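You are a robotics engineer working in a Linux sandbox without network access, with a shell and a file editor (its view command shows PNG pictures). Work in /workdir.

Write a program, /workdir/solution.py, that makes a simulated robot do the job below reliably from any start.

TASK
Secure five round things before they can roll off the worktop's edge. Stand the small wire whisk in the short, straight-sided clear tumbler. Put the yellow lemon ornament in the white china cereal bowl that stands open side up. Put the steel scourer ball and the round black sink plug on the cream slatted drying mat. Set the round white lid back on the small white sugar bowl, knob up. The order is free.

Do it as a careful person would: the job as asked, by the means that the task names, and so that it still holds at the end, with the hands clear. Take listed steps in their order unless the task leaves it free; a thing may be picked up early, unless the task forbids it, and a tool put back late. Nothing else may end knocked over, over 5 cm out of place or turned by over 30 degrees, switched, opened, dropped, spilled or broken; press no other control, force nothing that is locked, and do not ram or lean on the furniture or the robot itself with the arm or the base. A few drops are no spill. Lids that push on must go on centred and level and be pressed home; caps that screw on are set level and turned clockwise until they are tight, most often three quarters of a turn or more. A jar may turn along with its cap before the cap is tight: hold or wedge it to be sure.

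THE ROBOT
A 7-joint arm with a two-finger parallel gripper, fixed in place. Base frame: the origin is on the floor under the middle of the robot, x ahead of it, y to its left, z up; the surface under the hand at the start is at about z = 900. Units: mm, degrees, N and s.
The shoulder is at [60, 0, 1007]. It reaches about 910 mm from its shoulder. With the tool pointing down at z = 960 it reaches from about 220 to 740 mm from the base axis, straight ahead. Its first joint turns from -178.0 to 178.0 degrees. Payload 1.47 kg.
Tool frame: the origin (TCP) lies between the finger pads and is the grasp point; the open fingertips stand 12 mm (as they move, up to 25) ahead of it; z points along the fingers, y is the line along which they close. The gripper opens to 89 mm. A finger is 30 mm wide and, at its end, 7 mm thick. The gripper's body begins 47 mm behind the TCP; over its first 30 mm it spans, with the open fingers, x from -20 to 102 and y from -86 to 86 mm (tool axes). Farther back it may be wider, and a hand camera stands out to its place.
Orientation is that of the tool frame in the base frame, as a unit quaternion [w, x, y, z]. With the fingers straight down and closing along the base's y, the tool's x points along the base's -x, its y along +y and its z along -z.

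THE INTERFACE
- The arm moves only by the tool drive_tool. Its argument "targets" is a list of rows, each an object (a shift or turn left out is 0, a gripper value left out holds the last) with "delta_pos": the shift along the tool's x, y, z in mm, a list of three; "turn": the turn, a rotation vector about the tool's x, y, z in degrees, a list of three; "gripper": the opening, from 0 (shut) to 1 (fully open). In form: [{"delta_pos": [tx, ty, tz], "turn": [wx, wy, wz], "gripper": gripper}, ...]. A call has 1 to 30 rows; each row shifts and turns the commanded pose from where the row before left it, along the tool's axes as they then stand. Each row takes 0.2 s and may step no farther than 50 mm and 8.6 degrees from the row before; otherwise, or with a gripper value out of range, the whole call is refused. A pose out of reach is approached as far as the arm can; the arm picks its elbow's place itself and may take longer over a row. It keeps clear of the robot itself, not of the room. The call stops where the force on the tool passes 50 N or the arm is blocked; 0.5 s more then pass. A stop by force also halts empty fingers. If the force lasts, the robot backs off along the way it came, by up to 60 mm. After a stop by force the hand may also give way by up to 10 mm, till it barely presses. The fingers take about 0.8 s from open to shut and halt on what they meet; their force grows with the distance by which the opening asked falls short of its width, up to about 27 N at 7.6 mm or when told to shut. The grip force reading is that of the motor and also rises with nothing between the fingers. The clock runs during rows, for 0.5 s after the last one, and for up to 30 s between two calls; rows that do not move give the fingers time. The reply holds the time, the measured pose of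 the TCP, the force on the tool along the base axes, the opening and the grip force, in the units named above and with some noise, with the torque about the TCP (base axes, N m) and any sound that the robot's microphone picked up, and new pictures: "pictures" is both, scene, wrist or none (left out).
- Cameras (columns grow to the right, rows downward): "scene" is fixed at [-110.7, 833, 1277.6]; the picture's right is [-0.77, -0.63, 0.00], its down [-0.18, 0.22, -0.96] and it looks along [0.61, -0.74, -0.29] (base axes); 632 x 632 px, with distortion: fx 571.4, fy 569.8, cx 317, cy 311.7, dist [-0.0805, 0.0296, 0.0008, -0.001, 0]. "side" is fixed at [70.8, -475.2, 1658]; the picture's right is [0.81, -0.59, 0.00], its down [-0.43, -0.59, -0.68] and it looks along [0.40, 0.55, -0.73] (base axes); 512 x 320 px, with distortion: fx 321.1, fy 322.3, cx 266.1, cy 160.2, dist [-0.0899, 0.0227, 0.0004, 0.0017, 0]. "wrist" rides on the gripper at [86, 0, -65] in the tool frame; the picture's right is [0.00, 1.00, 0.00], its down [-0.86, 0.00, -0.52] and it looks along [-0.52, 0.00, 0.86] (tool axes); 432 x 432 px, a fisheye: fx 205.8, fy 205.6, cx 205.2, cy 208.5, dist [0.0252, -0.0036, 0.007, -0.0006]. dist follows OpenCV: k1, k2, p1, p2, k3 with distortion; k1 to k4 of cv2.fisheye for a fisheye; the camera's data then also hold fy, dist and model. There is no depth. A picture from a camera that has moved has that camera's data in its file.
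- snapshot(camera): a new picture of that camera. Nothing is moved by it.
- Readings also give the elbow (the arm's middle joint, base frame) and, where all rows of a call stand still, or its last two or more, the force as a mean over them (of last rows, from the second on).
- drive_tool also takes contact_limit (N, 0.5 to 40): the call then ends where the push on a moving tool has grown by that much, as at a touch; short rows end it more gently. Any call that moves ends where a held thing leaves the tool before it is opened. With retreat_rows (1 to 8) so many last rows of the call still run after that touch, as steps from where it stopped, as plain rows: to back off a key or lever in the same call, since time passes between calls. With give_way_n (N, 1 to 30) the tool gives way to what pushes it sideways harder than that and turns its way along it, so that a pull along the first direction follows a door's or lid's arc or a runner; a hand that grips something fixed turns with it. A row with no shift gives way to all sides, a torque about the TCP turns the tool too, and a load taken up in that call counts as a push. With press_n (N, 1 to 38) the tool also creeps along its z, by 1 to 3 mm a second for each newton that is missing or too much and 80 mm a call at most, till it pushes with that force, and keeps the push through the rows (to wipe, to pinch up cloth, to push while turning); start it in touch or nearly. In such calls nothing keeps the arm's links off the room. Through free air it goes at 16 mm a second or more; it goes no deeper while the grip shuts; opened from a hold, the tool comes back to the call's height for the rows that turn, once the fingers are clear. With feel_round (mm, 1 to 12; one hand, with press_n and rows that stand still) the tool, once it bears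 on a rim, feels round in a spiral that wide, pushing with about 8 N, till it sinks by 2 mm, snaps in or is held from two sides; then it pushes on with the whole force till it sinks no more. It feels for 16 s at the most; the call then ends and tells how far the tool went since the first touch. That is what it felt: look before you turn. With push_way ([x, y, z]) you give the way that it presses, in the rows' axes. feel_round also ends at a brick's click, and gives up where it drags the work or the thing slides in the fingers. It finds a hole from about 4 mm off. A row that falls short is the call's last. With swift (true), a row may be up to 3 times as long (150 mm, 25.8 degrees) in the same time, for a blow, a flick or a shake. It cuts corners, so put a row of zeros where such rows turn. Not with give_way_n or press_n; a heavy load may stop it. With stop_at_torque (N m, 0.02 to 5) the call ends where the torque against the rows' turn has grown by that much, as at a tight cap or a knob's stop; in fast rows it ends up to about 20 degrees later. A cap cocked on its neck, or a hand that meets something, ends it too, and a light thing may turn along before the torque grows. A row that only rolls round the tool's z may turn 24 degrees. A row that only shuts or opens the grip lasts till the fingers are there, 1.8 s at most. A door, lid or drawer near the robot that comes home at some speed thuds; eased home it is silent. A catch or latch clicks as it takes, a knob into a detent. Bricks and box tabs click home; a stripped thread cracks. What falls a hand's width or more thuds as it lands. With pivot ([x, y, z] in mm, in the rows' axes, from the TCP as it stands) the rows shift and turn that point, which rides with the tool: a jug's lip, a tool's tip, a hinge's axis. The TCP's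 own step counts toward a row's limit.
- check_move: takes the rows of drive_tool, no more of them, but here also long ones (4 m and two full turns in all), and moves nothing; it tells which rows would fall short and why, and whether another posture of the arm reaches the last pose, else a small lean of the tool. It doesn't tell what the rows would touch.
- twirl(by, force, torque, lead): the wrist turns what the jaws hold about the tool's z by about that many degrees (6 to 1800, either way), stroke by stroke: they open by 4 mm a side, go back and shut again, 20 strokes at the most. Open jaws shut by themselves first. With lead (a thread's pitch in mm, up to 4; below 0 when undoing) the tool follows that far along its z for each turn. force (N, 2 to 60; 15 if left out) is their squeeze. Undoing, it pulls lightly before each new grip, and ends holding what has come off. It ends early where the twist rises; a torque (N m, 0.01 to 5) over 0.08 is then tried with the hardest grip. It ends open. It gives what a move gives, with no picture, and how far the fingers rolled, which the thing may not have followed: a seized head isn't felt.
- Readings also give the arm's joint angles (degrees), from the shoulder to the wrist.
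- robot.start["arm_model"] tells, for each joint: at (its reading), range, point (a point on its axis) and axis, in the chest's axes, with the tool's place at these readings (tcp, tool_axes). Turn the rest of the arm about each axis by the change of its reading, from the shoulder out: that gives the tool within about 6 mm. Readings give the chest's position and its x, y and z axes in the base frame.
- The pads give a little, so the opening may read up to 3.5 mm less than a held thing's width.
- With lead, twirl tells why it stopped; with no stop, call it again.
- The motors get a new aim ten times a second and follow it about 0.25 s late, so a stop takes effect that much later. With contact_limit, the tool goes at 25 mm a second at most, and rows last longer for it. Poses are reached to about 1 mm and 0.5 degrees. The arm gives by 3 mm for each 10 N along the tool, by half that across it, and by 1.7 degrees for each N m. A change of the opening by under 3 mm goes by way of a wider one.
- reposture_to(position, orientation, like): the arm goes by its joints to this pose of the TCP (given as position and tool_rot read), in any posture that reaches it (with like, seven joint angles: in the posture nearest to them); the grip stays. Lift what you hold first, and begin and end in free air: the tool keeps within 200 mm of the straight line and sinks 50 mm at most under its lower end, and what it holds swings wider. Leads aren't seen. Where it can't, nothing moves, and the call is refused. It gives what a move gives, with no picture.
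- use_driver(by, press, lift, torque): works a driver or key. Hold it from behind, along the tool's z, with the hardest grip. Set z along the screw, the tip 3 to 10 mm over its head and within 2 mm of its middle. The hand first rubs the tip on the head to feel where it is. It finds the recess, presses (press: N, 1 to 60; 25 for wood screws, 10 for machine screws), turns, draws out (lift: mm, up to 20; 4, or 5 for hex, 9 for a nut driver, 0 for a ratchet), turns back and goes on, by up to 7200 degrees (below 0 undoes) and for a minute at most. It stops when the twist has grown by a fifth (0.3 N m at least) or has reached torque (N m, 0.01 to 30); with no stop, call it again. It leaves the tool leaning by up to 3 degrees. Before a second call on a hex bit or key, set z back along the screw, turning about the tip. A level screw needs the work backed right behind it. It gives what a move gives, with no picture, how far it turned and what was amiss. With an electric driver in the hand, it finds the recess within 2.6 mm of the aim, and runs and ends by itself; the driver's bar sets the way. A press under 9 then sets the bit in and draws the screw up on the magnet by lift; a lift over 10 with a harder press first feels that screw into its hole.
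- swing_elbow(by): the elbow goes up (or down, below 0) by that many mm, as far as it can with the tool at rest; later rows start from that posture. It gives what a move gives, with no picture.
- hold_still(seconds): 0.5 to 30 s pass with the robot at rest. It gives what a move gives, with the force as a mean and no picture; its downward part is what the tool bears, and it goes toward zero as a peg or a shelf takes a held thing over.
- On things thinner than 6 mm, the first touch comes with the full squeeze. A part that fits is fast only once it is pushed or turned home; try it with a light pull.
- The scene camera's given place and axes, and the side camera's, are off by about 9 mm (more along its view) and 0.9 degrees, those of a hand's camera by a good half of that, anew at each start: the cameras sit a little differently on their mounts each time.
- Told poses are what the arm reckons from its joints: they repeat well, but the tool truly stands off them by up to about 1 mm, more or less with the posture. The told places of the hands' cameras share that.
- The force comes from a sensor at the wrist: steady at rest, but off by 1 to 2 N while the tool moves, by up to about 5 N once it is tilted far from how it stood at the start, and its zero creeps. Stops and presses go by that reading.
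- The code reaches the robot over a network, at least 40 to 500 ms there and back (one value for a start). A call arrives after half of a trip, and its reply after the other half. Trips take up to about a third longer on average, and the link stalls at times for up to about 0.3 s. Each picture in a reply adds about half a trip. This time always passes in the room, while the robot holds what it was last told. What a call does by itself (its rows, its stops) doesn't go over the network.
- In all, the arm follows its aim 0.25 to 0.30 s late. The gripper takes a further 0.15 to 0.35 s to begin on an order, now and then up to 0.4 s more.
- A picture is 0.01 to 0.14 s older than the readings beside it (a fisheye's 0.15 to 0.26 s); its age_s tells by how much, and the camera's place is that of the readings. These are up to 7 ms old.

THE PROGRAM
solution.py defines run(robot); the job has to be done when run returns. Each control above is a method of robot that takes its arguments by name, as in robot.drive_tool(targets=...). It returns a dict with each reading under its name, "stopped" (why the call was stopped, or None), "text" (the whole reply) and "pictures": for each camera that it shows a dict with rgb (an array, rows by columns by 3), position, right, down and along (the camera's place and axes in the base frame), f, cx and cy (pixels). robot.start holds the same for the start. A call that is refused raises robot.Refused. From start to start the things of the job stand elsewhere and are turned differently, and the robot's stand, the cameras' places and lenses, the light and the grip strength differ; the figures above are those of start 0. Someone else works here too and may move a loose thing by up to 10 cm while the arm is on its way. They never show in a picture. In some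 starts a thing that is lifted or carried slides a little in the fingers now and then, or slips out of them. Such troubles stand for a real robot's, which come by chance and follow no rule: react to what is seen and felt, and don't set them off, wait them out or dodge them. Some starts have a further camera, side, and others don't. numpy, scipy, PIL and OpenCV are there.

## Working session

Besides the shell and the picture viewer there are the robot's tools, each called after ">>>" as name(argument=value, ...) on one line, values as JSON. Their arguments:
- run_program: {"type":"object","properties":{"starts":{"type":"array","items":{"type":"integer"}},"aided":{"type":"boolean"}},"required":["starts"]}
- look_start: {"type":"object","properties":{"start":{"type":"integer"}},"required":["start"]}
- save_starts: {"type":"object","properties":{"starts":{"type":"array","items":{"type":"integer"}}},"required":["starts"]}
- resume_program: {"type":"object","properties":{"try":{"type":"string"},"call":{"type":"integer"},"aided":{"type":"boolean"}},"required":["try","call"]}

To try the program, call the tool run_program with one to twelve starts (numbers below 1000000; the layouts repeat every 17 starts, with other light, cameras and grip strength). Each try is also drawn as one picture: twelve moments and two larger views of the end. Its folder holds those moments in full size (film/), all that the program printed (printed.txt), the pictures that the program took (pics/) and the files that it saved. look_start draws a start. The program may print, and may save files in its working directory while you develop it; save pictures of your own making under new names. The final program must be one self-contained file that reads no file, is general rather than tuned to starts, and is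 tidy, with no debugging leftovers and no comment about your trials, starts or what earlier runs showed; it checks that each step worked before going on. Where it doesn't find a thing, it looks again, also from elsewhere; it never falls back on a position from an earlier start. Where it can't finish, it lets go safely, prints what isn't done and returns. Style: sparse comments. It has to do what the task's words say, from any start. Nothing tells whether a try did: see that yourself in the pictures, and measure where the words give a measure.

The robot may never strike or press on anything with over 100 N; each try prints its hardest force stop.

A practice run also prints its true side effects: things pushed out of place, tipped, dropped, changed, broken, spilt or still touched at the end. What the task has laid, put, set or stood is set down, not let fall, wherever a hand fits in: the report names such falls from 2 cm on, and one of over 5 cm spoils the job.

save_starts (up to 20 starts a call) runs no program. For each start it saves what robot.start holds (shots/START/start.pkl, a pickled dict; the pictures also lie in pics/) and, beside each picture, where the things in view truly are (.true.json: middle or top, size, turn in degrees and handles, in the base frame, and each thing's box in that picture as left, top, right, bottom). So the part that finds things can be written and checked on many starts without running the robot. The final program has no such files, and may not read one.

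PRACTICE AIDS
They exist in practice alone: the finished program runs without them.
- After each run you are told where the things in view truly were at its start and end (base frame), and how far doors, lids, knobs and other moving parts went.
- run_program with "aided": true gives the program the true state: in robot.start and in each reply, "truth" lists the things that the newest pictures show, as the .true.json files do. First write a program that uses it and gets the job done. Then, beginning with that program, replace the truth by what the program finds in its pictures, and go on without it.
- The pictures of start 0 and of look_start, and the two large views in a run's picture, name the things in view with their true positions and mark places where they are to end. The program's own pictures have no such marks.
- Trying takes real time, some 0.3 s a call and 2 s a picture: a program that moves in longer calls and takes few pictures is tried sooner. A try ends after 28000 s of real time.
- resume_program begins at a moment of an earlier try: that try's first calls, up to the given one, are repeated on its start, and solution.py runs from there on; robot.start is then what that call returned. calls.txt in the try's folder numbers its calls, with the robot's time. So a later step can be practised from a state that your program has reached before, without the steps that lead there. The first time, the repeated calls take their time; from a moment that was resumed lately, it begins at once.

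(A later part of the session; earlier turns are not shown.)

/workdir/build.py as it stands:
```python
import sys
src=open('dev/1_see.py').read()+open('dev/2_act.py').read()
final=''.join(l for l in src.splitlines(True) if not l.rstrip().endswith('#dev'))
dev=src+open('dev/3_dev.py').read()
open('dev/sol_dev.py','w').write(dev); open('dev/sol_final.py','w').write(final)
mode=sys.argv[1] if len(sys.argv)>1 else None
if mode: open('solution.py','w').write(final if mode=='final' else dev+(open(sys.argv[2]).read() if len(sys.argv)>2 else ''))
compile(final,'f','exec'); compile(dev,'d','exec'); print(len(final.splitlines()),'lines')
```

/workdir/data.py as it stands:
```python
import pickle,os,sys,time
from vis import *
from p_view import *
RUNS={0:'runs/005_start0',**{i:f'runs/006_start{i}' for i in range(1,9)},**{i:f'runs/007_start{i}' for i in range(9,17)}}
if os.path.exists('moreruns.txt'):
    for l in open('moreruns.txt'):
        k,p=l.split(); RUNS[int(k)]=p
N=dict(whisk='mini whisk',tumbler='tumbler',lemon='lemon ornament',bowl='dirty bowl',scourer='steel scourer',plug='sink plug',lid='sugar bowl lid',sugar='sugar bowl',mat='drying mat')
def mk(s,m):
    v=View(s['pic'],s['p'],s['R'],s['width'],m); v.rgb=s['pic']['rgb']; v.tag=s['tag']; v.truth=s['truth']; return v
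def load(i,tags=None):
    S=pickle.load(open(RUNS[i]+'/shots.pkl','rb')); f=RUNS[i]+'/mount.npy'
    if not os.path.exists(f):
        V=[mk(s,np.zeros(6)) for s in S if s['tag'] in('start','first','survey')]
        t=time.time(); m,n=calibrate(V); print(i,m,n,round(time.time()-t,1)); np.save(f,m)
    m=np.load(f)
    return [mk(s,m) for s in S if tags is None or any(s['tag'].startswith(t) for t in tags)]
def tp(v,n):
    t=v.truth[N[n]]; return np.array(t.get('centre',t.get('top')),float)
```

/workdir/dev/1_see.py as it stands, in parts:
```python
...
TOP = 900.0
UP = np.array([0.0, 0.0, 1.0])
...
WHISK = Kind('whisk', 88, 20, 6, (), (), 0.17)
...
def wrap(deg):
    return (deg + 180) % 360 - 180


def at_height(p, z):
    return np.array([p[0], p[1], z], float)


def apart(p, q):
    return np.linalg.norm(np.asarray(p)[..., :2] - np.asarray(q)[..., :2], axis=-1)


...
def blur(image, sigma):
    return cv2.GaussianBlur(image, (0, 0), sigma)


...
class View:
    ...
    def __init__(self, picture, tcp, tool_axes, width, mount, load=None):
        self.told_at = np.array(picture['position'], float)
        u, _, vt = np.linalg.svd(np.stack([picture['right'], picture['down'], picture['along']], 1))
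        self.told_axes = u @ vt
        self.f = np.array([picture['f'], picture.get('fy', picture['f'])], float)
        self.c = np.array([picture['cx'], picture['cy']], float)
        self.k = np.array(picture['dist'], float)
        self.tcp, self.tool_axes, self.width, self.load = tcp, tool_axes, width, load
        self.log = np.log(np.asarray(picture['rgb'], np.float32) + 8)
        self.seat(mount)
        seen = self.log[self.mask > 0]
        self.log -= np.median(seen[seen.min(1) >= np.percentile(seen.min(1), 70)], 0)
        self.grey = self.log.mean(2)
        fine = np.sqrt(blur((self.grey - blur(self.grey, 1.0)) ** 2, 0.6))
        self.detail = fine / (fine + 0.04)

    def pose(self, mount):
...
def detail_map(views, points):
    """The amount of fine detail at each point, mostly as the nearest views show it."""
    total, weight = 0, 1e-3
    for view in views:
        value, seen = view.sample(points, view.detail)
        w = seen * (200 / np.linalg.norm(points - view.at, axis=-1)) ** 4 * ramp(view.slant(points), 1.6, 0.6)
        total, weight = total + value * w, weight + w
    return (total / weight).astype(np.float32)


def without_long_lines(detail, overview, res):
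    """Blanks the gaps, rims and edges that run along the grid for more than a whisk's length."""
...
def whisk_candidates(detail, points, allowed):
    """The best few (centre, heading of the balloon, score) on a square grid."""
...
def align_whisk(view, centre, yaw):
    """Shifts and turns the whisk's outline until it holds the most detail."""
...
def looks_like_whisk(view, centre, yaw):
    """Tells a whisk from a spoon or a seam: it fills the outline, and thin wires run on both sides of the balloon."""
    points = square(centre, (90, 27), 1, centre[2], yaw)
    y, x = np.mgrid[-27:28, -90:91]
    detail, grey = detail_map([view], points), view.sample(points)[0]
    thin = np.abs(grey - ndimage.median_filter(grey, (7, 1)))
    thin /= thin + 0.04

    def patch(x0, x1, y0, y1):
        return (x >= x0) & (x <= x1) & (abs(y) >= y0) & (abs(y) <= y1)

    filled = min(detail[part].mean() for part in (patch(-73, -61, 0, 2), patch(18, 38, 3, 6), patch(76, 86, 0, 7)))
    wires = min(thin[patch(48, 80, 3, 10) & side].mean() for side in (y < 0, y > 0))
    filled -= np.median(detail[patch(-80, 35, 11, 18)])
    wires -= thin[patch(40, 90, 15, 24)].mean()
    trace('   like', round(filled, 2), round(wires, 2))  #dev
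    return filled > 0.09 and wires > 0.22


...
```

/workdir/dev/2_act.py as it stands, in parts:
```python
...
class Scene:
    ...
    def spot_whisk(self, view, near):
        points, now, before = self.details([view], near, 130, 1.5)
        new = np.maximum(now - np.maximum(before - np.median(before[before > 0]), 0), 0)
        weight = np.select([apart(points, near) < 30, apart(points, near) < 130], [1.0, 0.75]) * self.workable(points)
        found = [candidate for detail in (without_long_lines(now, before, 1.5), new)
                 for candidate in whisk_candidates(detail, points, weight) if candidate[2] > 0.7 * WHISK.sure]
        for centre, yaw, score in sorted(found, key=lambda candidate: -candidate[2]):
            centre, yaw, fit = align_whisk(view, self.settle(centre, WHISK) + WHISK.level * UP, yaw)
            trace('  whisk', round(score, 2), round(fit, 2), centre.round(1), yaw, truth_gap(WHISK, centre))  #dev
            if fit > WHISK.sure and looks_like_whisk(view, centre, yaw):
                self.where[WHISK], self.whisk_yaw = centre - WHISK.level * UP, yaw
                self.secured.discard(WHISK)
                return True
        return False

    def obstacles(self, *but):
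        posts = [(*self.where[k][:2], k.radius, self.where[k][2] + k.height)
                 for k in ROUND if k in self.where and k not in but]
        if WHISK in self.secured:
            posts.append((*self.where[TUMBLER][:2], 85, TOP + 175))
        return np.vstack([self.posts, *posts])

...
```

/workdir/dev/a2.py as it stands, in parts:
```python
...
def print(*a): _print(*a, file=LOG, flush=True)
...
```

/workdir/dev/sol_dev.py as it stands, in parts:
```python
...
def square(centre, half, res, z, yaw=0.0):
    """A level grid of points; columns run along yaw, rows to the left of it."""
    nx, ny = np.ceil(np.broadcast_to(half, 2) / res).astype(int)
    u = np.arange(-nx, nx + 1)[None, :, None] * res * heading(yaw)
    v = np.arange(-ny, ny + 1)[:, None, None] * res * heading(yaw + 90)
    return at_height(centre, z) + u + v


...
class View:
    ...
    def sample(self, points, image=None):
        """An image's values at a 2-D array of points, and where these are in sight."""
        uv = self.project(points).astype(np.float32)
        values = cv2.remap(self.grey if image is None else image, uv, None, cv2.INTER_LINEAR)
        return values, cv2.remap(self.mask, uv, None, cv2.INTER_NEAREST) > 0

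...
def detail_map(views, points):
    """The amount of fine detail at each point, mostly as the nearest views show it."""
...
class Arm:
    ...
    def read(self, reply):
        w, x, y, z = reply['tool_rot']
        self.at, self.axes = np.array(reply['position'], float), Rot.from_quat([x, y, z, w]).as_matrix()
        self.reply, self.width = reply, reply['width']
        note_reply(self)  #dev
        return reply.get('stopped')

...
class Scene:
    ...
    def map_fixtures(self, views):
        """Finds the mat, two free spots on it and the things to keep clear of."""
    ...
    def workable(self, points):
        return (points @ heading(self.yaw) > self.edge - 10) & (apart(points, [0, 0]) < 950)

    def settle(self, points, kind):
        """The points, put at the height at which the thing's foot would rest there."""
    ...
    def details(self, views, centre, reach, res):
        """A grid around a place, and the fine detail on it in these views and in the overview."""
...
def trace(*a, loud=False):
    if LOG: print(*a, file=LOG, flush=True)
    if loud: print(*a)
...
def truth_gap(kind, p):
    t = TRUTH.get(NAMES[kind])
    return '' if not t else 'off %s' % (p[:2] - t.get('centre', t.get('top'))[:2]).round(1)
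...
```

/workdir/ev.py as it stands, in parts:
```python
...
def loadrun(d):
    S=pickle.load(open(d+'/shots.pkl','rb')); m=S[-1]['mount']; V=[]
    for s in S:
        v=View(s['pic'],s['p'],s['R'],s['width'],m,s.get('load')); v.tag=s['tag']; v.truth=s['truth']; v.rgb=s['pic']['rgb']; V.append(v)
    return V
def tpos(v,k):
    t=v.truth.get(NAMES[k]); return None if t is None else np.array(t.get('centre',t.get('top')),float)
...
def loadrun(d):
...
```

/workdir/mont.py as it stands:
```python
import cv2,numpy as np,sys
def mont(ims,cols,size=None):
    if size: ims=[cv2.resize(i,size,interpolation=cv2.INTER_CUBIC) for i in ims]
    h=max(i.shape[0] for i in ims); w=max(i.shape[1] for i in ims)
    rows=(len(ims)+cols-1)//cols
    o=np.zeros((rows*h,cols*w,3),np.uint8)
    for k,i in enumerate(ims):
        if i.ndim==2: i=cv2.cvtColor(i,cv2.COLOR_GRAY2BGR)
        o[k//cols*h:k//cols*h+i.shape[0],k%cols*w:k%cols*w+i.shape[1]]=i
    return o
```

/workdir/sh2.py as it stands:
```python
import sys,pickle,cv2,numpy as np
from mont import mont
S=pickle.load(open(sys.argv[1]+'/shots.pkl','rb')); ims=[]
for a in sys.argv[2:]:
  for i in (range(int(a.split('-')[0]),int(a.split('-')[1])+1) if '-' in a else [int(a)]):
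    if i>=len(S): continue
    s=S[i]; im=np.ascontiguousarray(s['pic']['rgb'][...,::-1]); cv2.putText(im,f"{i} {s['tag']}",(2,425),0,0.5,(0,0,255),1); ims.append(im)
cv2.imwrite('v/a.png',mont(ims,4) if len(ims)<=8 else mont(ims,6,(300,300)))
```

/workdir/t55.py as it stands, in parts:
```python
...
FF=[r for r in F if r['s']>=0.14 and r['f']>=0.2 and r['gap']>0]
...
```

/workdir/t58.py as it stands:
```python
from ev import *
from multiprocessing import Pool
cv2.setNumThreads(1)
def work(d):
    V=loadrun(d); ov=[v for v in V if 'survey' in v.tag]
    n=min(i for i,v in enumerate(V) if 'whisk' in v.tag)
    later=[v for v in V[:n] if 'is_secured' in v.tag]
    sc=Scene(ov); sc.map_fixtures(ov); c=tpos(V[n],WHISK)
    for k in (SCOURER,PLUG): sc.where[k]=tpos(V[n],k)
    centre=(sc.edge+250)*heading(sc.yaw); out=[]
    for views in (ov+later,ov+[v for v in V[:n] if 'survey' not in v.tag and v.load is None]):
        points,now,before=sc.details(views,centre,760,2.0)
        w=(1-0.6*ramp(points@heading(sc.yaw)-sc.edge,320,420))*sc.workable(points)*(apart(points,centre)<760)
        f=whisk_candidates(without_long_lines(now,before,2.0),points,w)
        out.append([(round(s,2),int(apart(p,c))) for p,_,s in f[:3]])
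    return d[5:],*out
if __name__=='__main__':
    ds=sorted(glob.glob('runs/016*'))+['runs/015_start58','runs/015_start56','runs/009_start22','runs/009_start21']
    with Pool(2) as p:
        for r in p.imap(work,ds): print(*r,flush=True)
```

>>> run_program(starts=[74,75,76,77,78], aided=true)

```text
start 74: the program ran to its end; ended at 126 s after 50 calls; force stops 0; side effects: none; picture: runs/023_start74/film.png
truly, at the start (base frame, mm): mini whisk middle [477.0, 207.0, 908.0], turned -87.0 degrees; tumbler middle [630.0, 93.0, 946.0], turned 102.0 degrees; lemon ornament middle [486.0, 35.0, 923.0], turned 36.0 degrees; dirty bowl top [756.0, -72.0, 908.0], turned -103.0 degrees; steel scourer middle [380.0, -50.0, 917.0], turned -90.0 degrees; drying mat top [590.0, 350.0, 914.0], turned -90.0 degrees; sink plug middle [393.0, -239.0, 916.0], turned 173.0 degrees; sugar bowl lid middle [466.0, -380.0, 918.0], turned 27.0 degrees; sugar bowl middle [503.0, -145.0, 932.0], turned -99.0 degrees; mat slat middle [432.0, 374.0, 907.0], turned to 1.6 degrees (shut 0.0, open 178.0); mat slat middle [487.0, 374.0, 907.0], turned to 1.6 degrees (shut 0.0, open 178.0); bottle cap middle [780.0, 76.0, 1096.0], turned -90.0 degrees
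truly, at the end (base frame, mm): mini whisk middle [605.0, 94.0, 982.0], turned -15.0 degrees; tumbler middle [630.0, 93.0, 946.0], turned 102.0 degrees; lemon ornament middle [486.0, 35.0, 923.0], turned 36.0 degrees; dirty bowl top [756.0, -72.0, 908.0], turned -103.0 degrees; steel scourer middle [380.0, -50.0, 917.0], turned -90.0 degrees; drying mat top [590.0, 350.0, 914.0], turned -90.0 degrees; sink plug middle [393.0, -239.0, 916.0], turned 173.0 degrees; sugar bowl lid middle [466.0, -380.0, 918.0], turned 27.0 degrees; sugar bowl middle [503.0, -145.0, 932.0], turned -99.0 degrees; bottle cap middle [780.0, 76.0, 1096.0], turned -90.0 degrees; chopping board middle [717.0, 265.0, 977.0], turned -90.0 degrees; drink bottle middle [780.0, 76.0, 1002.0], turned -90.0 degrees; bowl middle [716.0, 314.0, 949.0], turned -90.0 degrees; cereal bowl middle [756.0, -72.0, 934.0], turned -103.0 degrees; tulip glass middle [554.0, 431.0, 980.0], turned -90.0 degrees; mat slat middle [542.0, 374.0, 908.0], turned to 0.1 degrees (shut 0.0, open 178.0)
truly, parts that move: mat slat turns from 0 (shut) to 178 (open) degrees: 1.6 at the start, 1.6 to 1.6 on the way, 1.6 at the end; mat slat turns from 0 (shut) to 178 (open) degrees: 1.6 at the start, 1.6 to 1.6 on the way, 1.6 at the end; mat slat turns from 0 (shut) to 178 (open) degrees: 0.1 at the start, 0.1 to 0.1 on the way, 0.1 at the end; mat slat turns from 0 (shut) to 178 (open) degrees: -0.1 at the start, -0.1 to -0.1 on the way, -0.1 at the end; pull spout slides from 0 (shut) to 5 (open) mm: -0 at the start, -0 to -0 on the way, -0 at the end; spray bottle trigger turns from 0 (shut) to 20 (open) degrees: -0 at the start, -0 to -0 on the way, -0 at the end; mat slat turns from 0 (shut) to 178 (open) degrees: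 -0.1 at the start, -0.1 to 0.1 on the way, 0.1 at the end
SETBACK the whisk slipped out

start 75: the program ran to its end; ended at 205 s after 69 calls; force stops 0; side effects: none; picture: runs/023_start75/film.png
truly, at the start (base frame, mm): mini whisk middle [477.0, 207.0, 908.0], turned -87.0 degrees; tumbler middle [508.0, -100.0, 946.0], turned -139.0 degrees; lemon ornament middle [421.0, 91.0, 923.0], turned -38.0 degrees; dirty bowl top [698.0, -98.0, 908.0], turned -176.0 degrees; steel scourer middle [361.0, -43.0, 917.0], turned -2.0 degrees; drying mat top [590.0, 350.0, 914.0], turned -90.0 degrees; sink plug middle [354.0, -227.0, 916.0], turned -144.0 degrees; sugar bowl lid middle [409.0, -383.0, 918.0], turned -72.0 degrees; sugar bowl middle [546.0, -215.0, 932.0], turned -91.0 degrees; mat slat middle [432.0, 374.0, 907.0], turned to 1.6 degrees (shut 0.0, open 178.0); mat slat middle [487.0, 374.0, 907.0], turned to 1.6 degrees (shut 0.0, open 178.0); tulip glass middle [554.0, 431.0, 980.0], turned -90.0 degrees
truly, at the end (base frame, mm): mini whisk middle [487.0, -85.0, 982.0], turned 142.0 degrees; tumbler middle [508.0, -100.0, 946.0], turned -139.0 degrees; lemon ornament middle [420.0, 91.0, 923.0], turned -37.0 degrees; dirty bowl top [698.0, -98.0, 908.0], turned -176.0 degrees; steel scourer middle [361.0, -43.0, 917.0], turned -2.0 degrees; drying mat top [590.0, 350.0, 914.0], turned -90.0 degrees; sink plug middle [354.0, -227.0, 916.0], turned -144.0 degrees; sugar bowl lid middle [409.0, -383.0, 918.0], turned -72.0 degrees; sugar bowl middle [546.0, -215.0, 932.0], turned -91.0 degrees; cereal bowl middle [698.0, -98.0, 934.0], turned -176.0 degrees; bottle cap middle [780.0, 76.0, 1096.0], turned -90.0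 degrees; drink bottle middle [780.0, 76.0, 1002.0], turned -90.0 degrees
truly, parts that move: mat slat turns from 0 (shut) to 178 (open) degrees: 1.6 at the start, 1.6 to 1.6 on the way, 1.6 at the end; mat slat turns from 0 (shut) to 178 (open) degrees: 1.6 at the start, 1.6 to 1.6 on the way, 1.6 at the end; mat slat turns from 0 (shut) to 178 (open) degrees: 0.1 at the start, 0.1 to 0.1 on the way, 0.1 at the end; mat slat turns from 0 (shut) to 178 (open) degrees: -0.1 at the start, -0.1 to -0.1 on the way, -0.1 at the end; pull spout slides from 0 (shut) to 5 (open) mm: -0 at the start, -0 to -0 on the way, -0 at the end; spray bottle trigger turns from 0 (shut) to 20 (open) degrees: -0 at the start, -0 to -0 on the way, -0 at the end; mat slat turns from 0 (shut) to 178 (open) degrees: -0.1 at the start, -0.1 to -0.1 on the way, -0.1 at the end; start button slides from 0 (shut) to 2 (open) mm: -0 at the start, -0 to -0 on the way, -0 at the end
SETBACK the whisk slipped out

start 76: the program ran to its end; ended at 456 s after 144 calls; force stops 0; side effects: mini whisk on the floor; picture: runs/023_start76/film.png
truly, at the start (base frame, mm): mini whisk middle [367.0, 520.0, 908.0], turned -42.0 degrees; tumbler middle [543.0, 348.0, 946.0], turned 26.0 degrees; lemon ornament middle [581.0, 485.0, 923.0], turned 57.0 degrees; dirty bowl top [751.0, 413.0, 908.0], turned 34.0 degrees; steel scourer middle [465.0, 258.0, 917.0], turned 66.0 degrees; drying mat top [346.0, 700.0, 914.0], turned -45.0 degrees; sink plug middle [629.0, 41.0, 916.0], turned 52.0 degrees; sugar bowl lid middle [828.0, 42.0, 918.0], turned 70.0 degrees; sugar bowl middle [727.0, 207.0, 932.0], turned -141.0 degrees
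truly, at the end (base frame, mm): mini whisk middle [665.0, -174.0, 7.0], turned 164.0 degrees; tumbler middle [497.0, 391.0, 946.0], turned 26.0 degrees; lemon ornament middle [581.0, 485.0, 923.0], turned 57.0 degrees; dirty bowl top [751.0, 413.0, 908.0], turned 34.0 degrees; steel scourer middle [465.0, 258.0, 917.0], turned 66.0 degrees; drying mat top [346.0, 700.0, 914.0], turned -45.0 degrees; sink plug middle [629.0, 41.0, 916.0], turned 52.0 degrees; sugar bowl lid middle [828.0, 42.0, 918.0], turned 70.0 degrees; sugar bowl middle [727.0, 207.0, 932.0], turned -141.0 degrees; terry cloth middle [-112.0, 892.0, 911.0], its own corners [[-186.0, 996.0, 886.0], [-122.0, 882.0, 904.0], [-44.0, 792.0, 904.0], [-163.0, 867.0, 910.0]], 44% lying open; tulip glass middle [263.0, 732.0, 980.0], turned -45.0 degrees; mat slat middle [217.0, 605.0, 907.0], turned to 1.6 degrees (shut 0.0, open 178.0); mat slat middle [256.0, 644.0, 907.0], turned to 1.6 degrees (shut 0.0, open 178.0); mat slat middle [295.0, 683.0, 908.0], turned to 0.1 degrees (shut 0.0, open 178.0)
truly, parts that move: mat slat turns from 0 (shut) to 178 (open) degrees: 1.6 at the start, 1.6 to 1.6 on the way, 1.6 at the end; mat slat turns from 0 (shut) to 178 (open) degrees: 1.6 at the start, 1.6 to 1.6 on the way, 1.6 at the end; mat slat turns from 0 (shut) to 178 (open) degrees: 0.1 at the start, 0.1 to 0.1 on the way, 0.1 at the end; mat slat turns from 0 (shut) to 178 (open) degrees: -0.1 at the start, -0.1 to -0.1 on the way, -0.1 at the end; mat slat turns from 0 (shut) to 178 (open) degrees: 1.6 at the start, 0.1 to 1.6 on the way, 0.1 at the end; pull spout slides from 0 (shut) to 5 (open) mm: -0 at the start, -0 to -0 on the way, -0 at the end; cutlery drawer slides from 0 (shut) to 420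 (open) mm: 0 at the start, 0 to 0 on the way, 0 at the end
SETBACK the whisk slipped out
Not done: the whisk is not secured, as the whisk was not found.

start 77: the program ran to its end; ended at 271 s after 97 calls; force stops 0; side effects: none; picture: runs/023_start77/film.png
truly, at the start (base frame, mm): mini whisk middle [477.0, 157.0, 908.0], turned -87.0 degrees; tumbler middle [800.0, -110.0, 946.0], turned -19.0 degrees; lemon ornament middle [476.0, -39.0, 923.0], turned -152.0 degrees; dirty bowl top [652.0, -166.0, 908.0], turned -172.0 degrees; steel scourer middle [333.0, -103.0, 917.0], turned 85.0 degrees; drying mat top [590.0, 300.0, 914.0], turned -90.0 degrees; sink plug middle [370.0, -200.0, 916.0], turned -90.0 degrees; sugar bowl lid middle [511.0, -248.0, 918.0], turned 84.0 degrees; sugar bowl middle [421.0, -438.0, 932.0], turned 145.0 degrees; bottle cap middle [780.0, 26.0, 1096.0], turned -90.0 degrees; cereal bowl middle [652.0, -166.0, 934.0], turned -172.0 degrees
truly, at the end (base frame, mm): mini whisk middle [825.0, -107.0, 982.0], turned 97.0 degrees; tumbler middle [800.0, -110.0, 946.0], turned -19.0 degrees; lemon ornament middle [476.0, -39.0, 923.0], turned -152.0 degrees; dirty bowl top [652.0, -166.0, 908.0], turned -172.0 degrees; steel scourer middle [333.0, -103.0, 917.0], turned 85.0 degrees; drying mat top [590.0, 300.0, 914.0], turned -90.0 degrees; sink plug middle [370.0, -200.0, 916.0], turned -90.0 degrees; sugar bowl lid middle [511.0, -248.0, 918.0], turned 84.0 degrees; sugar bowl middle [421.0, -438.0, 932.0], turned 145.0 degrees; bottle cap middle [780.0, 26.0, 1096.0], turned -90.0 degrees; pull spout middle [930.0, -170.0, 1119.0], slid to -0.0 (shut 0.0, open 5.0); drink bottle middle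 [780.0, 26.0, 1002.0], turned -90.0 degrees; washing-up liquid middle [930.0, -170.0, 1012.0], turned -100.0 degrees; cereal bowl middle [652.0, -166.0, 934.0], turned -172.0 degrees; spray bottle trigger middle [997.0, -286.0, 1125.0], turned to -0.0 degrees (shut 0.0, open 20.0); chopping board middle [717.0, 215.0, 977.0], turned -90.0 degrees
truly, parts that move: mat slat turns from 0 (shut) to 178 (open) degrees: 1.6 at the start, 1.6 to 1.6 on the way, 1.6 at the end; mat slat turns from 0 (shut) to 178 (open) degrees: 1.6 at the start, 1.6 to 1.6 on the way, 1.6 at the end; mat slat turns from 0 (shut) to 178 (open) degrees: 0.1 at the start, 0 to 0.1 on the way, 0 at the end; mat slat turns from 0 (shut) to 178 (open) degrees: -0.1 at the start, -0.1 to -0.1 on the way, -0.1 at the end; pull spout slides from 0 (shut) to 5 (open) mm: -0 at the start, -0 to -0 on the way, -0 at the end; mat slat turns from 0 (shut) to 178 (open) degrees: -0.1 at the start, -0.1 to 0.1 on the way, 0 at the end; spray bottle trigger turns from 0 (shut) to 20 (open) degrees: -0 at the start, -0 to -0 on the way, -0 at the end
SETBACK the whisk slipped out

start 78: the program ran to its end; ended at 495 s after 144 calls; force stops 0; side effects: mini whisk was dropped, not set down; picture: runs/023_start78/film.png
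truly, at the start (base frame, mm): mini whisk middle [191.0, 555.0, 908.0], turned -42.0 degrees; tumbler middle [374.0, 432.0, 946.0], turned -37.0 degrees; lemon ornament middle [338.0, 533.0, 923.0], turned -132.0 degrees; dirty bowl top [653.0, 502.0, 908.0], turned -22.0 degrees; steel scourer middle [279.0, 282.0, 917.0], turned 62.0 degrees; drying mat top [169.0, 735.0, 914.0], turned -45.0 degrees; sink plug middle [521.0, 63.0, 916.0], turned 106.0 degrees; sugar bowl lid middle [589.0, 188.0, 918.0], turned 44.0 degrees; sugar bowl middle [487.0, 326.0, 932.0], turned -124.0 degrees
truly, at the end (base frame, mm): mini whisk middle [106.0, 448.0, 913.0], turned -33.0 degrees; tumbler middle [374.0, 432.0, 946.0], turned -37.0 degrees; lemon ornament middle [338.0, 533.0, 923.0], turned -132.0 degrees; dirty bowl top [653.0, 502.0, 908.0], turned -22.0 degrees; steel scourer middle [279.0, 282.0, 917.0], turned 62.0 degrees; drying mat top [169.0, 735.0, 914.0], turned -45.0 degrees; sink plug middle [521.0, 63.0, 916.0], turned 106.0 degrees; sugar bowl lid middle [589.0, 188.0, 918.0], turned 44.0 degrees; sugar bowl middle [487.0, 326.0, 932.0], turned -124.0 degrees; tulip glass middle [87.0, 767.0, 980.0], turned -45.0 degrees; mat slat middle [41.0, 640.0, 907.0], turned to 1.6 degrees (shut 0.0, open 178.0); mat slat middle [79.0, 679.0, 907.0], turned to 1.6 degrees (shut 0.0, open 178.0); mat slat middle [118.0, 718.0, 908.0], turned to 0.1 degrees (shut 0.0, open 178.0); stone drying mat middle [157.0, 757.0, 908.0], turned -45.0 degrees; mat slat middle [196.0, 796.0, 908.0], turned to -0.1 degrees (shut 0.0, open 178.0); shot glass middle [162.0, 893.0, 945.0], turned -45.0 degrees
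truly, parts that move: mat slat turns from 0 (shut) to 178 (open) degrees: 1.6 at the start, 1.6 to 1.6 on the way, 1.6 at the end; mat slat turns from 0 (shut) to 178 (open) degrees: 1.6 at the start, 1.6 to 1.6 on the way, 1.6 at the end; mat slat turns from 0 (shut) to 178 (open) degrees: 0.1 at the start, 0.1 to 0.1 on the way, 0.1 at the end; pull spout slides from 0 (shut) to 5 (open) mm: -0 at the start, -0 to -0 on the way, -0 at the end; mat slat turns from 0 (shut) to 178 (open) degrees: -0.1 at the start, -0.1 to -0.1 on the way, -0.1 at the end; spray bottle trigger turns from 0 (shut) to 20 (open) degrees: -0 at the start, -0 to -0 on the way, -0 at the end
SETBACK the whisk slipped out
Not done: the whisk is not secured, as the whisk was not found.
```

```bash
cd /workdir && for s in 76 77 78; do grep -E "DROPPED|candidates|  whisk|like|SEARCH|SETB" runs/023_start$s/log.txt | sed -E 's/np.float64|array//g; s/\.[0-9]{6,}//g' | cut -c1-190 | head -22; echo; done; grep -B12 DROPPED runs/023_start76/log.txt | cut -c1-110 | tail -7; python sh2.py runs/023_start78 13-16
```

```text
SEARCH whisk
  candidates False [(0.16, 'off [-169.   325.7]'), (0.14, 'off [0.7 0.4]'), (0.11, 'off [-166.2  235.2]'), (0.1, 'off [67.2 89.5]')]
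  whisk 0.15 0.25 [177.7 813.9 906. ] 226 off [-189.3  293.9]
   like 0.2 0.06
  whisk 0.13 0.23 [168.  803.6 906. ] 227 off [-199.   283.6]
   like 0.21 0.01
  whisk 0.13 0.23 [235.5 871.9 906. ] 404 off [-131.5  351.9]
   like 0.2 0.11
  whisk 0.12 0.18 [ 93.1 915.4 906. ] 222 off [-273.9  395.4]
   like 0.17 -0.12
  whisk 0.31 0.4 [367.7 519.8 906. ] 48 off [ 0.7 -0.2]
   like 0.46 0.51
  whisk 0.3 0.39 [367.8 519.9 906. ] 48 off [ 0.8 -0.1]
   like 0.45 0.51
DROPPED whisk 8 19 [442.7, 423.6, 1148.4] {'name': 'mini whisk', 'centre': [665.0, -174.0, 7.0], 'size': [19.0, 176.0, 19.0], 'yaw': 164.0, 'tilt': 90, 'foot_top_z': [-6.0, 20.0]}
SETBACK the whisk slipped out
SEARCH whisk
  candidates True [(0.01, 'off [-591.5 1079.1]'), (0.01, 'off [-662.2 1008.4]'), (0.01, 'off [-756.9 1086.2]'), (0.01, 'off [134.  -14.1]')]
  candidates False [(0.1, 'off [-465.6 1021.1]'), (0.08, 'off [-595.7  967.4]'), (0.07, 'off [-508.   885.3]'), (0.07, 'off [-344.   868.4]')]
  whisk 0.16 0.24 [176.5 811.8 906. ] 226 off [-488.5  985.8]
   like 0.2 0.06
  whisk 0.13 0.18 [ 93.6 916.  906. ] 222 off [-571.4 1090. ]

SEARCH whisk
  candidates False [(0.18, 'off [ 1. -1.]'), (0.09, 'off [-79. 417.]'), (0.08, 'off [ 47. 295.]'), (0.08, 'off [ 39. 169.]')]
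  whisk 0.3 0.38 [478.5 156.3 906. ] 3.0 off [ 1.5 -0.7]
   like 0.42 0.48
  whisk 0.28 0.38 [478.9 155.8 906. ] 3.0 off [ 1.9 -1.2]
   like 0.45 0.51
DROPPED whisk 10 24 [628.9, 22.1, 1154.1] {'name': 'mini whisk', 'centre': [553.0, 97.0, 912.0], 'size': [19.0, 176.0, 19.0], 'yaw': -173.0, 'tilt': 2, 'foot_top_z': [899.0, 924.0]}
SETBACK the whisk slipped out
SEARCH whisk
  whisk 0.14 0.2 [552.9  98.9 906. ] 276.0 off [-0.1  1.9]
   like 0.29 0.18
  candidates True [(0.08, 'off [  3. -11.]'), (0.02, 'off [-11.  95.]'), (0.02, 'off [-11. 565.]'), (0.02, 'off [-143.  441.]')]
  whisk 0.26 0.27 [554.1  92.1 906. ] 277.0 off [ 1.1 -4.9]
   like 0.3 0.25
  whisk 0.22 0.21 [555.9  97.7 906. ] 276.0 off [2.9 0.7]
   like 0.21 0.27

SEARCH whisk
  candidates False [(0.16, 'off [-0.1  0.8]'), (0.11, 'off [-394.6  197.4]'), (0.09, 'off [  4.2 115.3]'), (0.08, 'off [-335.2  287.9]')]
  whisk 0.33 0.38 [190.4 554.1 906. ] 48 off [-0.6 -0.9]
   like 0.44 0.45
  whisk 0.32 0.38 [190.2 554.1 906. ] 48 off [-0.8 -0.9]
   like 0.39 0.44
DROPPED whisk 3 16 [220.9, 494.6, 1147.9] {'name': 'mini whisk', 'centre': [106.0, 448.0, 913.0], 'size': [19.0, 176.0, 19.0], 'yaw': -33.0, 'tilt': 45, 'foot_top_z': [897.0, 930.0]}
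SETBACK the whisk slipped out
SEARCH whisk
  candidates True [(0.05, 'off [-8.4 -2.5]'), (0.02, 'off [-241.8  426. ]'), (0.01, 'off [-14.1 116.3]'), (0.01, 'off [  4.3 -94.4]')]
  whisk 0.12 0.19 [ 95.8 431.7 906. ] 243 off [-10.2 -16.3]
   like 0.26 -0.04
  whisk 0.15 0.2 [ 20.9 446.6 906. ] 312 off [-85.1  -1.4]
   like 0.32 0.06
  candidates False [(0.11, 'off [-265.8  336.9]'), (0.1, 'off [0.1 6. ]'), (0.08, 'off [155.6 254.9]'), (0.08, 'off [ 35.4 281.7]')]
  whisk 0.22 0.18 [-156.5  748.6  906. ] 132 off [-262.5  300.6]
   like -0.52 0.03
  whisk 0.22 0.18 [-156.5  748.6  906. ] 132 off [-262.5  300.6]
   like -0.52 0.03
  whisk 0.13 0.2 [ 93.8 429.4 906. ] 243 off [-12.2 -18.6]
   like 0.21 -0.01
  whisk 0.13 0.2 [ 93.8 429.4 906. ] 243 off [-12.2 -18.6]

 go 117.4 [339.  487.6 931.3] err [0.1 0.2 0.2] 0.1 F [-0.1, -0.3, -0.1] w 26.5 0.0 J [43, 4, 15, 131, -36, 12
 grip 0 5.7 23.1 
 go 120.4 [339.  487.7 956.4] err [ 0.1 -0.3 -0.3] 0.1 F [-0.1, 0.1, 0.3] w 5.7 23.1 J [43, 1, 16, 130, -28, 1
  true [368.0, 519.0, 933.0] 3 [919.0, 947.0]
 stand roll -107
 go 122.7 [ 339.1  487.6 1148.2] err [-1.  -0.3  0.5] 0.1 F [-0.1, 0.0, 0.0] w 5.7 22.9 J [44, -8, 16, 110, -7
DROPPED whisk 8 19 [442.7, 423.6, 1148.4] {'name': 'mini whisk', 'centre': [665.0, -174.0, 7.0], 'size': [19.0
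```

View /workdir/v/a.png

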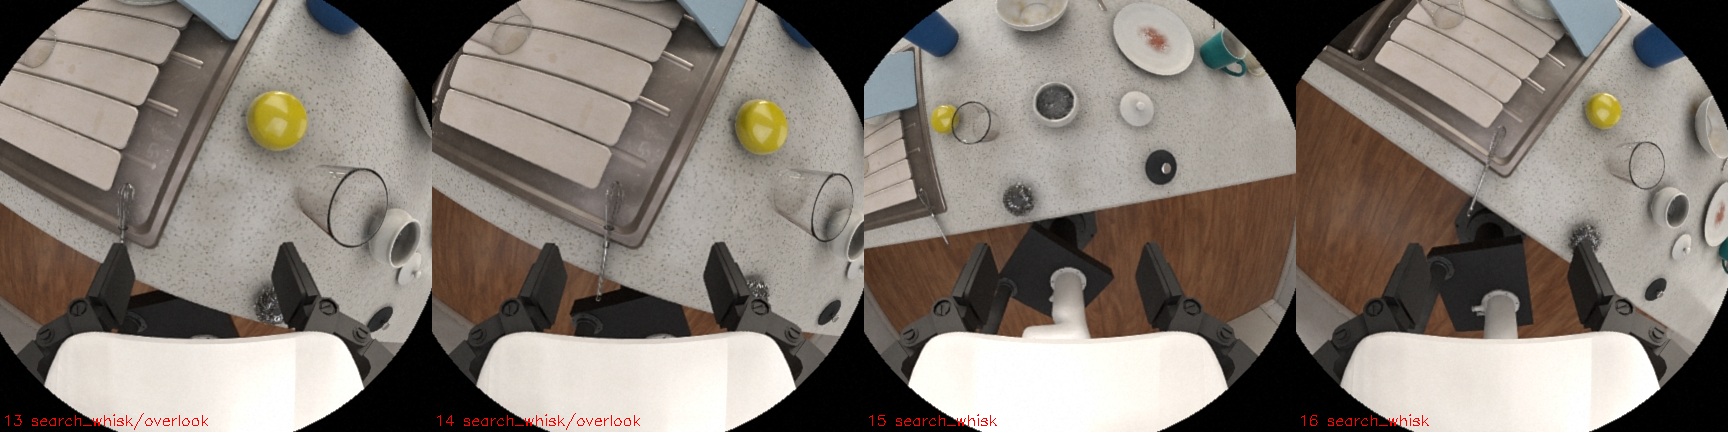

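```bash
cd /workdir && cat > t60.py <<'E'
from ev import *
from multiprocessing import Pool
cv2.setNumThreads(1)
def dets(v):
    out=[v.detail]
    for k,c in ((5,0.03),(7,0.04)):
        e=v.grey-ndimage.median_filter(v.grey,k); f=np.sqrt(blur(e**2,0.6)); out.append(f/(f+c*1.3))
    return out
def work(d):
    V=loadrun(d); ov=[v for v in V if 'survey' in v.tag]
    sc=Scene(ov); sc.map_fixtures(ov); c0=tpos(ov[-1],WHISK); res=[]
    cand=[(i,v) for i,v in enumerate(V) if 'whisk' in v.tag and 'place' not in v.tag and v.width>60 and v.at[2]<1185 and v.at[2]>1060]
    first=[(i,v) for i,v in cand if apart(tpos(v,WHISK),c0)<5 and apart(v.at,c0)<120][:1]
    moved=[(i,v) for i,v in cand if apart(tpos(v,WHISK),c0)>15 and 895<tpos(v,WHISK)[2]<935 and apart(v.at,tpos(v,WHISK))<110][:3]
    for v in ov+[v for _,v in first+moved]: v.dets=dets(v)
    for i,v in first+moved:
        c=tpos(v,WHISK); row=[]
        for m in range(3):
            for u in ov+[v]: u.detail=u.dets[m]
            points,now,before=sc.details([v],at_height(c,TOP),130,1.5)
            new=np.maximum(now-np.maximum(before-np.median(before[before>0]),0),0)
            w=(apart(points,c)<130)*sc.workable(points)
            f=[x for det in (without_long_lines(now,before,1.5),new) for x in whisk_candidates(det,points,w)]
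            t=[x for x in f if apart(x[0],c)<16]; o=[x for x in f if apart(x[0],c)>=16]
            if t:
                ce,yaw,s=max(t,key=lambda x:x[2]); ce,yaw,fit=align_whisk(v,sc.settle(ce,WHISK)+6*UP,yaw); ok=looks_like_whisk(v,ce,yaw)
            else: s=fit=ok=0
            row.append('%.2f/%.2f f%.2f %d'%(s,max(x[2] for x in o),fit,ok))
        res.append('%s %d %s  '%(d[5:].replace('start',''),i,'M' if (i,v) in moved else ' ')+' | '.join(row))
    return res
if __name__=='__main__':
    ds=['runs/023_start78','runs/023_start77','runs/023_start75','runs/022_start63']+sorted(glob.glob('runs/014*'))+['runs/013_start47','runs/013_start48','runs/013_start52']
    with Pool(2) as p:
        for r in p.imap(work,ds): print('\n'.join(r),flush=True)
E
OMP_NUM_THREADS=1 timeout 578 python t60.py
```

```text
023_78 10    0.33/0.10 f0.38 1 | 0.37/0.14 f0.40 1 | 0.36/0.11 f0.40 1
023_78 24 M  0.11/0.06 f0.19 0 | 0.17/0.08 f0.21 0 | 0.21/0.08 f0.21 0
023_78 25 M  0.00/0.20 f0.00 0 | 0.16/0.12 f0.24 1 | 0.14/0.14 f0.23 1
023_78 39 M  0.13/0.08 f0.20 0 | 0.18/0.10 f0.20 0 | 0.20/0.14 f0.21 0
023_77 10    0.29/0.14 f0.38 1 | 0.35/0.13 f0.40 1 | 0.33/0.14 f0.41 1
023_77 14 M  0.24/0.09 f0.23 0 | 0.28/0.11 f0.27 0 | 0.26/0.12 f0.26 0
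023_77 24 M  0.26/0.10 f0.27 1 | 0.31/0.11 f0.33 1 | 0.30/0.10 f0.32 1
023_75 10    0.29/0.16 f0.41 1 | 0.36/0.18 f0.44 1 | 0.34/0.19 f0.44 1
023_75 14 M  0.19/0.09 f0.27 1 | 0.24/0.09 f0.35 1 | 0.21/0.10 f0.32 1
022_63 25    0.23/0.09 f0.26 1 | 0.25/0.07 f0.29 1 | 0.27/0.11 f0.32 1
014_47 10    0.29/0.12 f0.39 1 | 0.31/0.18 f0.41 1 | 0.30/0.18 f0.42 1
014_49 10    0.31/0.14 f0.40 1 | 0.34/0.13 f0.41 1 | 0.35/0.10 f0.42 1
014_49 24 M  0.25/0.08 f0.26 1 | 0.31/0.09 f0.28 0 | 0.29/0.09 f0.28 0
014_49 25 M  0.26/0.08 f0.29 1 | 0.31/0.08 f0.32 1 | 0.29/0.08 f0.31 1
014_49 27 M  0.25/0.10 f0.27 1 | 0.29/0.09 f0.30 0 | 0.25/0.08 f0.29 0
014_50 10    0.31/0.11 f0.38 1 | 0.33/0.13 f0.38 1 | 0.33/0.13 f0.39 1
014_50 24 M  0.17/0.09 f0.23 1 | 0.15/0.17 f0.25 1 | 0.21/0.15 f0.26 1
014_50 25 M  0.14/0.08 f0.24 1 | 0.14/0.14 f0.26 1 | 0.23/0.12 f0.28 1
014_50 28 M  0.15/0.09 f0.23 0 | 0.16/0.16 f0.26 1 | 0.21/0.14 f0.26 1
014_53 10    0.28/0.11 f0.37 1 | 0.32/0.13 f0.41 1 | 0.33/0.11 f0.40 1
014_53 19 M  0.22/0.10 f0.23 1 | 0.24/0.10 f0.29 1 | 0.26/0.12 f0.29 1
014_54 10    0.38/0.19 f0.44 1 | 0.40/0.19 f0.44 1 | 0.38/0.19 f0.44 1
014_55 10    0.32/0.11 f0.36 1 | 0.39/0.14 f0.41 1 | 0.38/0.09 f0.40 1
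014_55 28 M  0.19/0.12 f0.19 0 | 0.18/0.08 f0.22 0 | 0.15/0.09 f0.21 0
014_55 29 M  0.18/0.08 f0.24 0 | 0.20/0.12 f0.25 0 | 0.23/0.13 f0.26 0
014_55 30 M  0.17/0.09 f0.23 0 | 0.11/0.17 f0.24 0 | 0.13/0.17 f0.26 0
013_47 10    0.32/0.15 f0.39 1 | 0.34/0.15 f0.41 1 | 0.34/0.15 f0.42 1
013_47 28 M  0.22/0.08 f0.24 1 | 0.28/0.11 f0.30 1 | 0.25/0.10 f0.29 1
013_47 29 M  0.24/0.15 f0.28 1 | 0.32/0.18 f0.32 1 | 0.29/0.18 f0.31 1
013_48 10    0.25/0.09 f0.30 1 | 0.31/0.12 f0.35 1 | 0.32/0.12 f0.35 1
013_48 28 M  0.28/0.09 f0.27 1 | 0.27/0.13 f0.30 1 | 0.31/0.13 f0.30 1
013_48 29 M  0.20/0.09 f0.25 1 | 0.20/0.11 f0.29 1 | 0.24/0.12 f0.30 1
013_52 10    0.30/0.11 f0.37 1 | 0.32/0.12 f0.40 1 | 0.33/0.11 f0.41 1
013_52 24 M  0.21/0.07 f0.27 1 | 0.25/0.06 f0.30 1 | 0.26/0.11 f0.29 1
013_52 25 M  0.20/0.12 f0.27 1 | 0.21/0.09 f0.29 1 | 0.18/0.08 f0.27 1
```

```bash
cd /workdir && cat > t61.py <<'E'
import ev
from ev import *
import sol_dev
sol_dev.trace=lambda *a,**k: L.append(a[1:]) if a[0]=='   like' else None
L=[]; ims=[]
for d,idx in (('023_start78',(24,25,39)),('023_start77',(14,)),('014_start49',(24,27)),('014_start55',(28,29,30))):
    V=loadrun('runs/'+d)
    for i in idx:
        v=V[i]; e=v.grey-ndimage.median_filter(v.grey,7); f=np.sqrt(blur(e**2,0.6)); v.detail=f/(f+0.052)
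        c=tpos(v,WHISK); c[2]=906; pts=square(c,190,1.5,906)
        ce,yaw,s=whisk_candidates(detail_map([v],pts),pts,apart(pts,c)<16)[0]; ce,yaw,fit=align_whisk(v,ce,yaw); looks_like_whisk(v,ce,yaw)
        im=v.sample(square(ce,(110,30),0.6,906,yaw),np.ascontiguousarray(v.rgb[...,::-1]))[0]; cv2.putText(im,'%s %d %.2f %.2f %.2f %.2f'%(d,i,s,fit,*L[-1]),(2,10),0,0.4,(0,0,255),1); ims.append(im)
cv2.imwrite('v/a.png',mont(ims,3))
E
python t61.py
```

```text
(no output)
```

View /workdir/v/a.png

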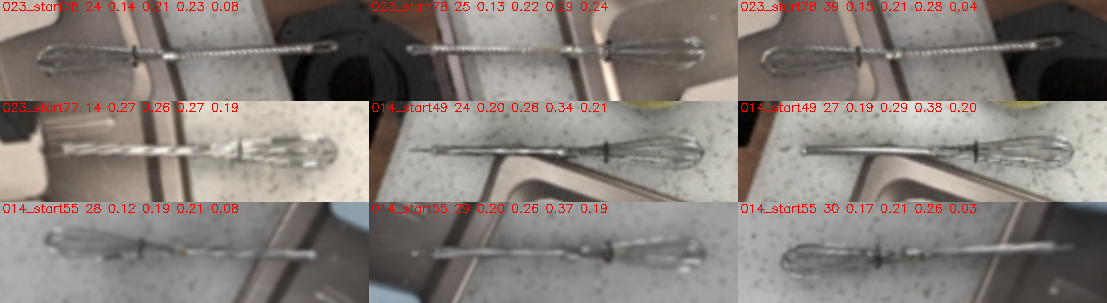

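```bash
cd /workdir && cat > t62.py <<'E'
from t55 import *
def q(r):
    g=r['grey']; e=np.abs(g-ndimage.median_filter(g,(7,1))); e=e/(e+0.04)
    def patch(x0,x1,y0,y1): return [e[(x>=x0)&(x<=x1)&(s*y>=y0)&(s*y<=y1)].mean() for s in (-1,1)]
    return min(patch(48,80,3,10)),np.mean(patch(40,90,15,24))
ok=lambda r: r['s']>.12 and r['f']>.17 and r['fill']
TT=[r for r in T if r['width']>60 and 'whisk' in r['tag'] and ok(r) and abs(wrap(r['yaw']-r['t']['yaw']-90))<30 and r['d'][5:8] in('012','013','014')]; FF=[r for r in F if r['gap']>0 and ok(r) and r['err']>125]
A=np.array([q(r) for r in TT]); B=np.array([q(r) for r in FF]); print(len(A),len(B))
for k in (1,.75,.5):
    a,b=A@[1,-k],B@[1,-k]
    print(k,[(t,int((a<t).sum()),int((b>t).sum())) for t in (.16,.18,.2,.22,.24,.26,.28)])
E
python t62.py
python - <<'E'
p='dev/1_see.py'; s=open(p).read()
s=s.replace("""        fine = np.sqrt(blur((self.grey - blur(self.grey, 1.0)) ** 2, 0.6))
        self.detail = fine / (fine + 0.04)
""","""        fine = np.sqrt(blur((self.grey - ndimage.median_filter(self.grey, 7)) ** 2, 0.6))
        self.detail = fine / (fine + 0.052)
""")
open(p,'w').write(s)
E
python build.py; sed -i 's/for views in (ov+later,.*/for views in (ov+later,ov):/' t58.py; OMP_NUM_THREADS=1 timeout 560 python t58.py
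```

```text
97 329
1 [(0.16, 4, 18), (0.18, 4, 11), (0.2, 4, 8), (0.22, 4, 4), (0.24, 6, 3), (0.26, 8, 2), (0.28, 10, 2)]
0.75 [(0.16, 2, 34), (0.18, 3, 21), (0.2, 4, 15), (0.22, 4, 11), (0.24, 4, 10), (0.26, 6, 4), (0.28, 6, 3)]
0.5 [(0.16, 0, 54), (0.18, 1, 36), (0.2, 2, 25), (0.22, 4, 18), (0.24, 4, 12), (0.26, 4, 11), (0.28, 6, 7)]
1283 lines
016_start60 [(0.28, 5), (0.12, 336), (0.1, 433)] [(0.24, 11), (0.13, 292), (0.12, 370)]
016_start61 [(0.27, 0), (0.1, 111), (0.09, 377)] [(0.22, 2), (0.12, 346), (0.1, 111)]
016_start62 [(0.22, 2), (0.12, 445), (0.12, 393)] [(0.16, 12), (0.12, 445), (0.12, 282)]
016_start63 [(0.17, 1), (0.12, 590), (0.1, 591)] [(0.12, 590), (0.1, 591), (0.09, 13)]
016_start64 [(0.23, 1), (0.11, 555), (0.1, 228)] [(0.18, 13), (0.11, 465), (0.11, 555)]
016_start65 [(0.26, 10), (0.12, 335), (0.12, 424)] [(0.23, 0), (0.13, 428), (0.13, 292)]
016_start66 [(0.25, 1), (0.12, 424), (0.1, 880)] [(0.18, 3), (0.12, 424), (0.1, 880)]
016_start67 [(0.28, 1), (0.11, 327), (0.1, 160)] [(0.21, 0), (0.12, 229), (0.12, 158)]
016_start68 [(0.23, 1), (0.13, 415), (0.09, 897)] [(0.21, 1), (0.13, 397), (0.09, 177)]
016_start69 [(0.22, 4), (0.11, 554), (0.1, 221)] [(0.19, 15), (0.11, 554), (0.1, 311)]
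016_start70 [(0.2, 2), (0.11, 311), (0.1, 191)] [(0.15, 12), (0.09, 559), (0.09, 192)]
016_start71 [(0.17, 212), (0.15, 334), (0.11, 448)] [(0.22, 26), (0.14, 333), (0.12, 316)]
015_start58 [(0.17, 4), (0.11, 447), (0.1, 353)] [(0.19, 6), (0.12, 411), (0.11, 447)]
015_start56 [(0.25, 7), (0.16, 256), (0.13, 395)] [(0.23, 1), (0.13, 532), (0.11, 459)]
```

```bash
cd /workdir && pkill -f t58.py; python - <<'E'
p='dev/1_see.py'; s=open(p).read()
s=s.replace("return filled > 0.09 and wires > 0.22","return filled > 0.09 and wires > 0.18")
s=s.replace('''    """The amount of fine detail at each point, mostly as the nearest views show it."""''','''    """The amount of fine detail (thin lines, not steps) at each point, mostly as the nearest views show it."""''')
open(p,'w').write(s)
p='dev/2_act.py'; s=open(p).read()
old=s[s.index("        for centre, yaw, score in sorted(found"):s.index("    def obstacles")]
new='''        found.sort(key=lambda candidate: -candidate[2])
        for place, way in [(place, yaw + flip) for place, yaw, _ in found for flip in (0, 180)]:
            centre, yaw, fit = align_whisk(view, self.settle(place, WHISK) + WHISK.level * UP, way)
            trace('  whisk', round(found[0][2], 2), round(fit, 2), centre.round(1), round(yaw), truth_gap(WHISK, centre))  #dev
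            if fit > WHISK.sure and looks_like_whisk(view, centre, yaw):
                self.where[WHISK], self.whisk_yaw = centre - WHISK.level * UP, yaw
                self.secured.discard(WHISK)
                return True
        return False

'''
s=s.replace(old,new); open(p,'w').write(s)
E
python build.py dev dev/tail_whisk.py
```

```text
1284 lines
```

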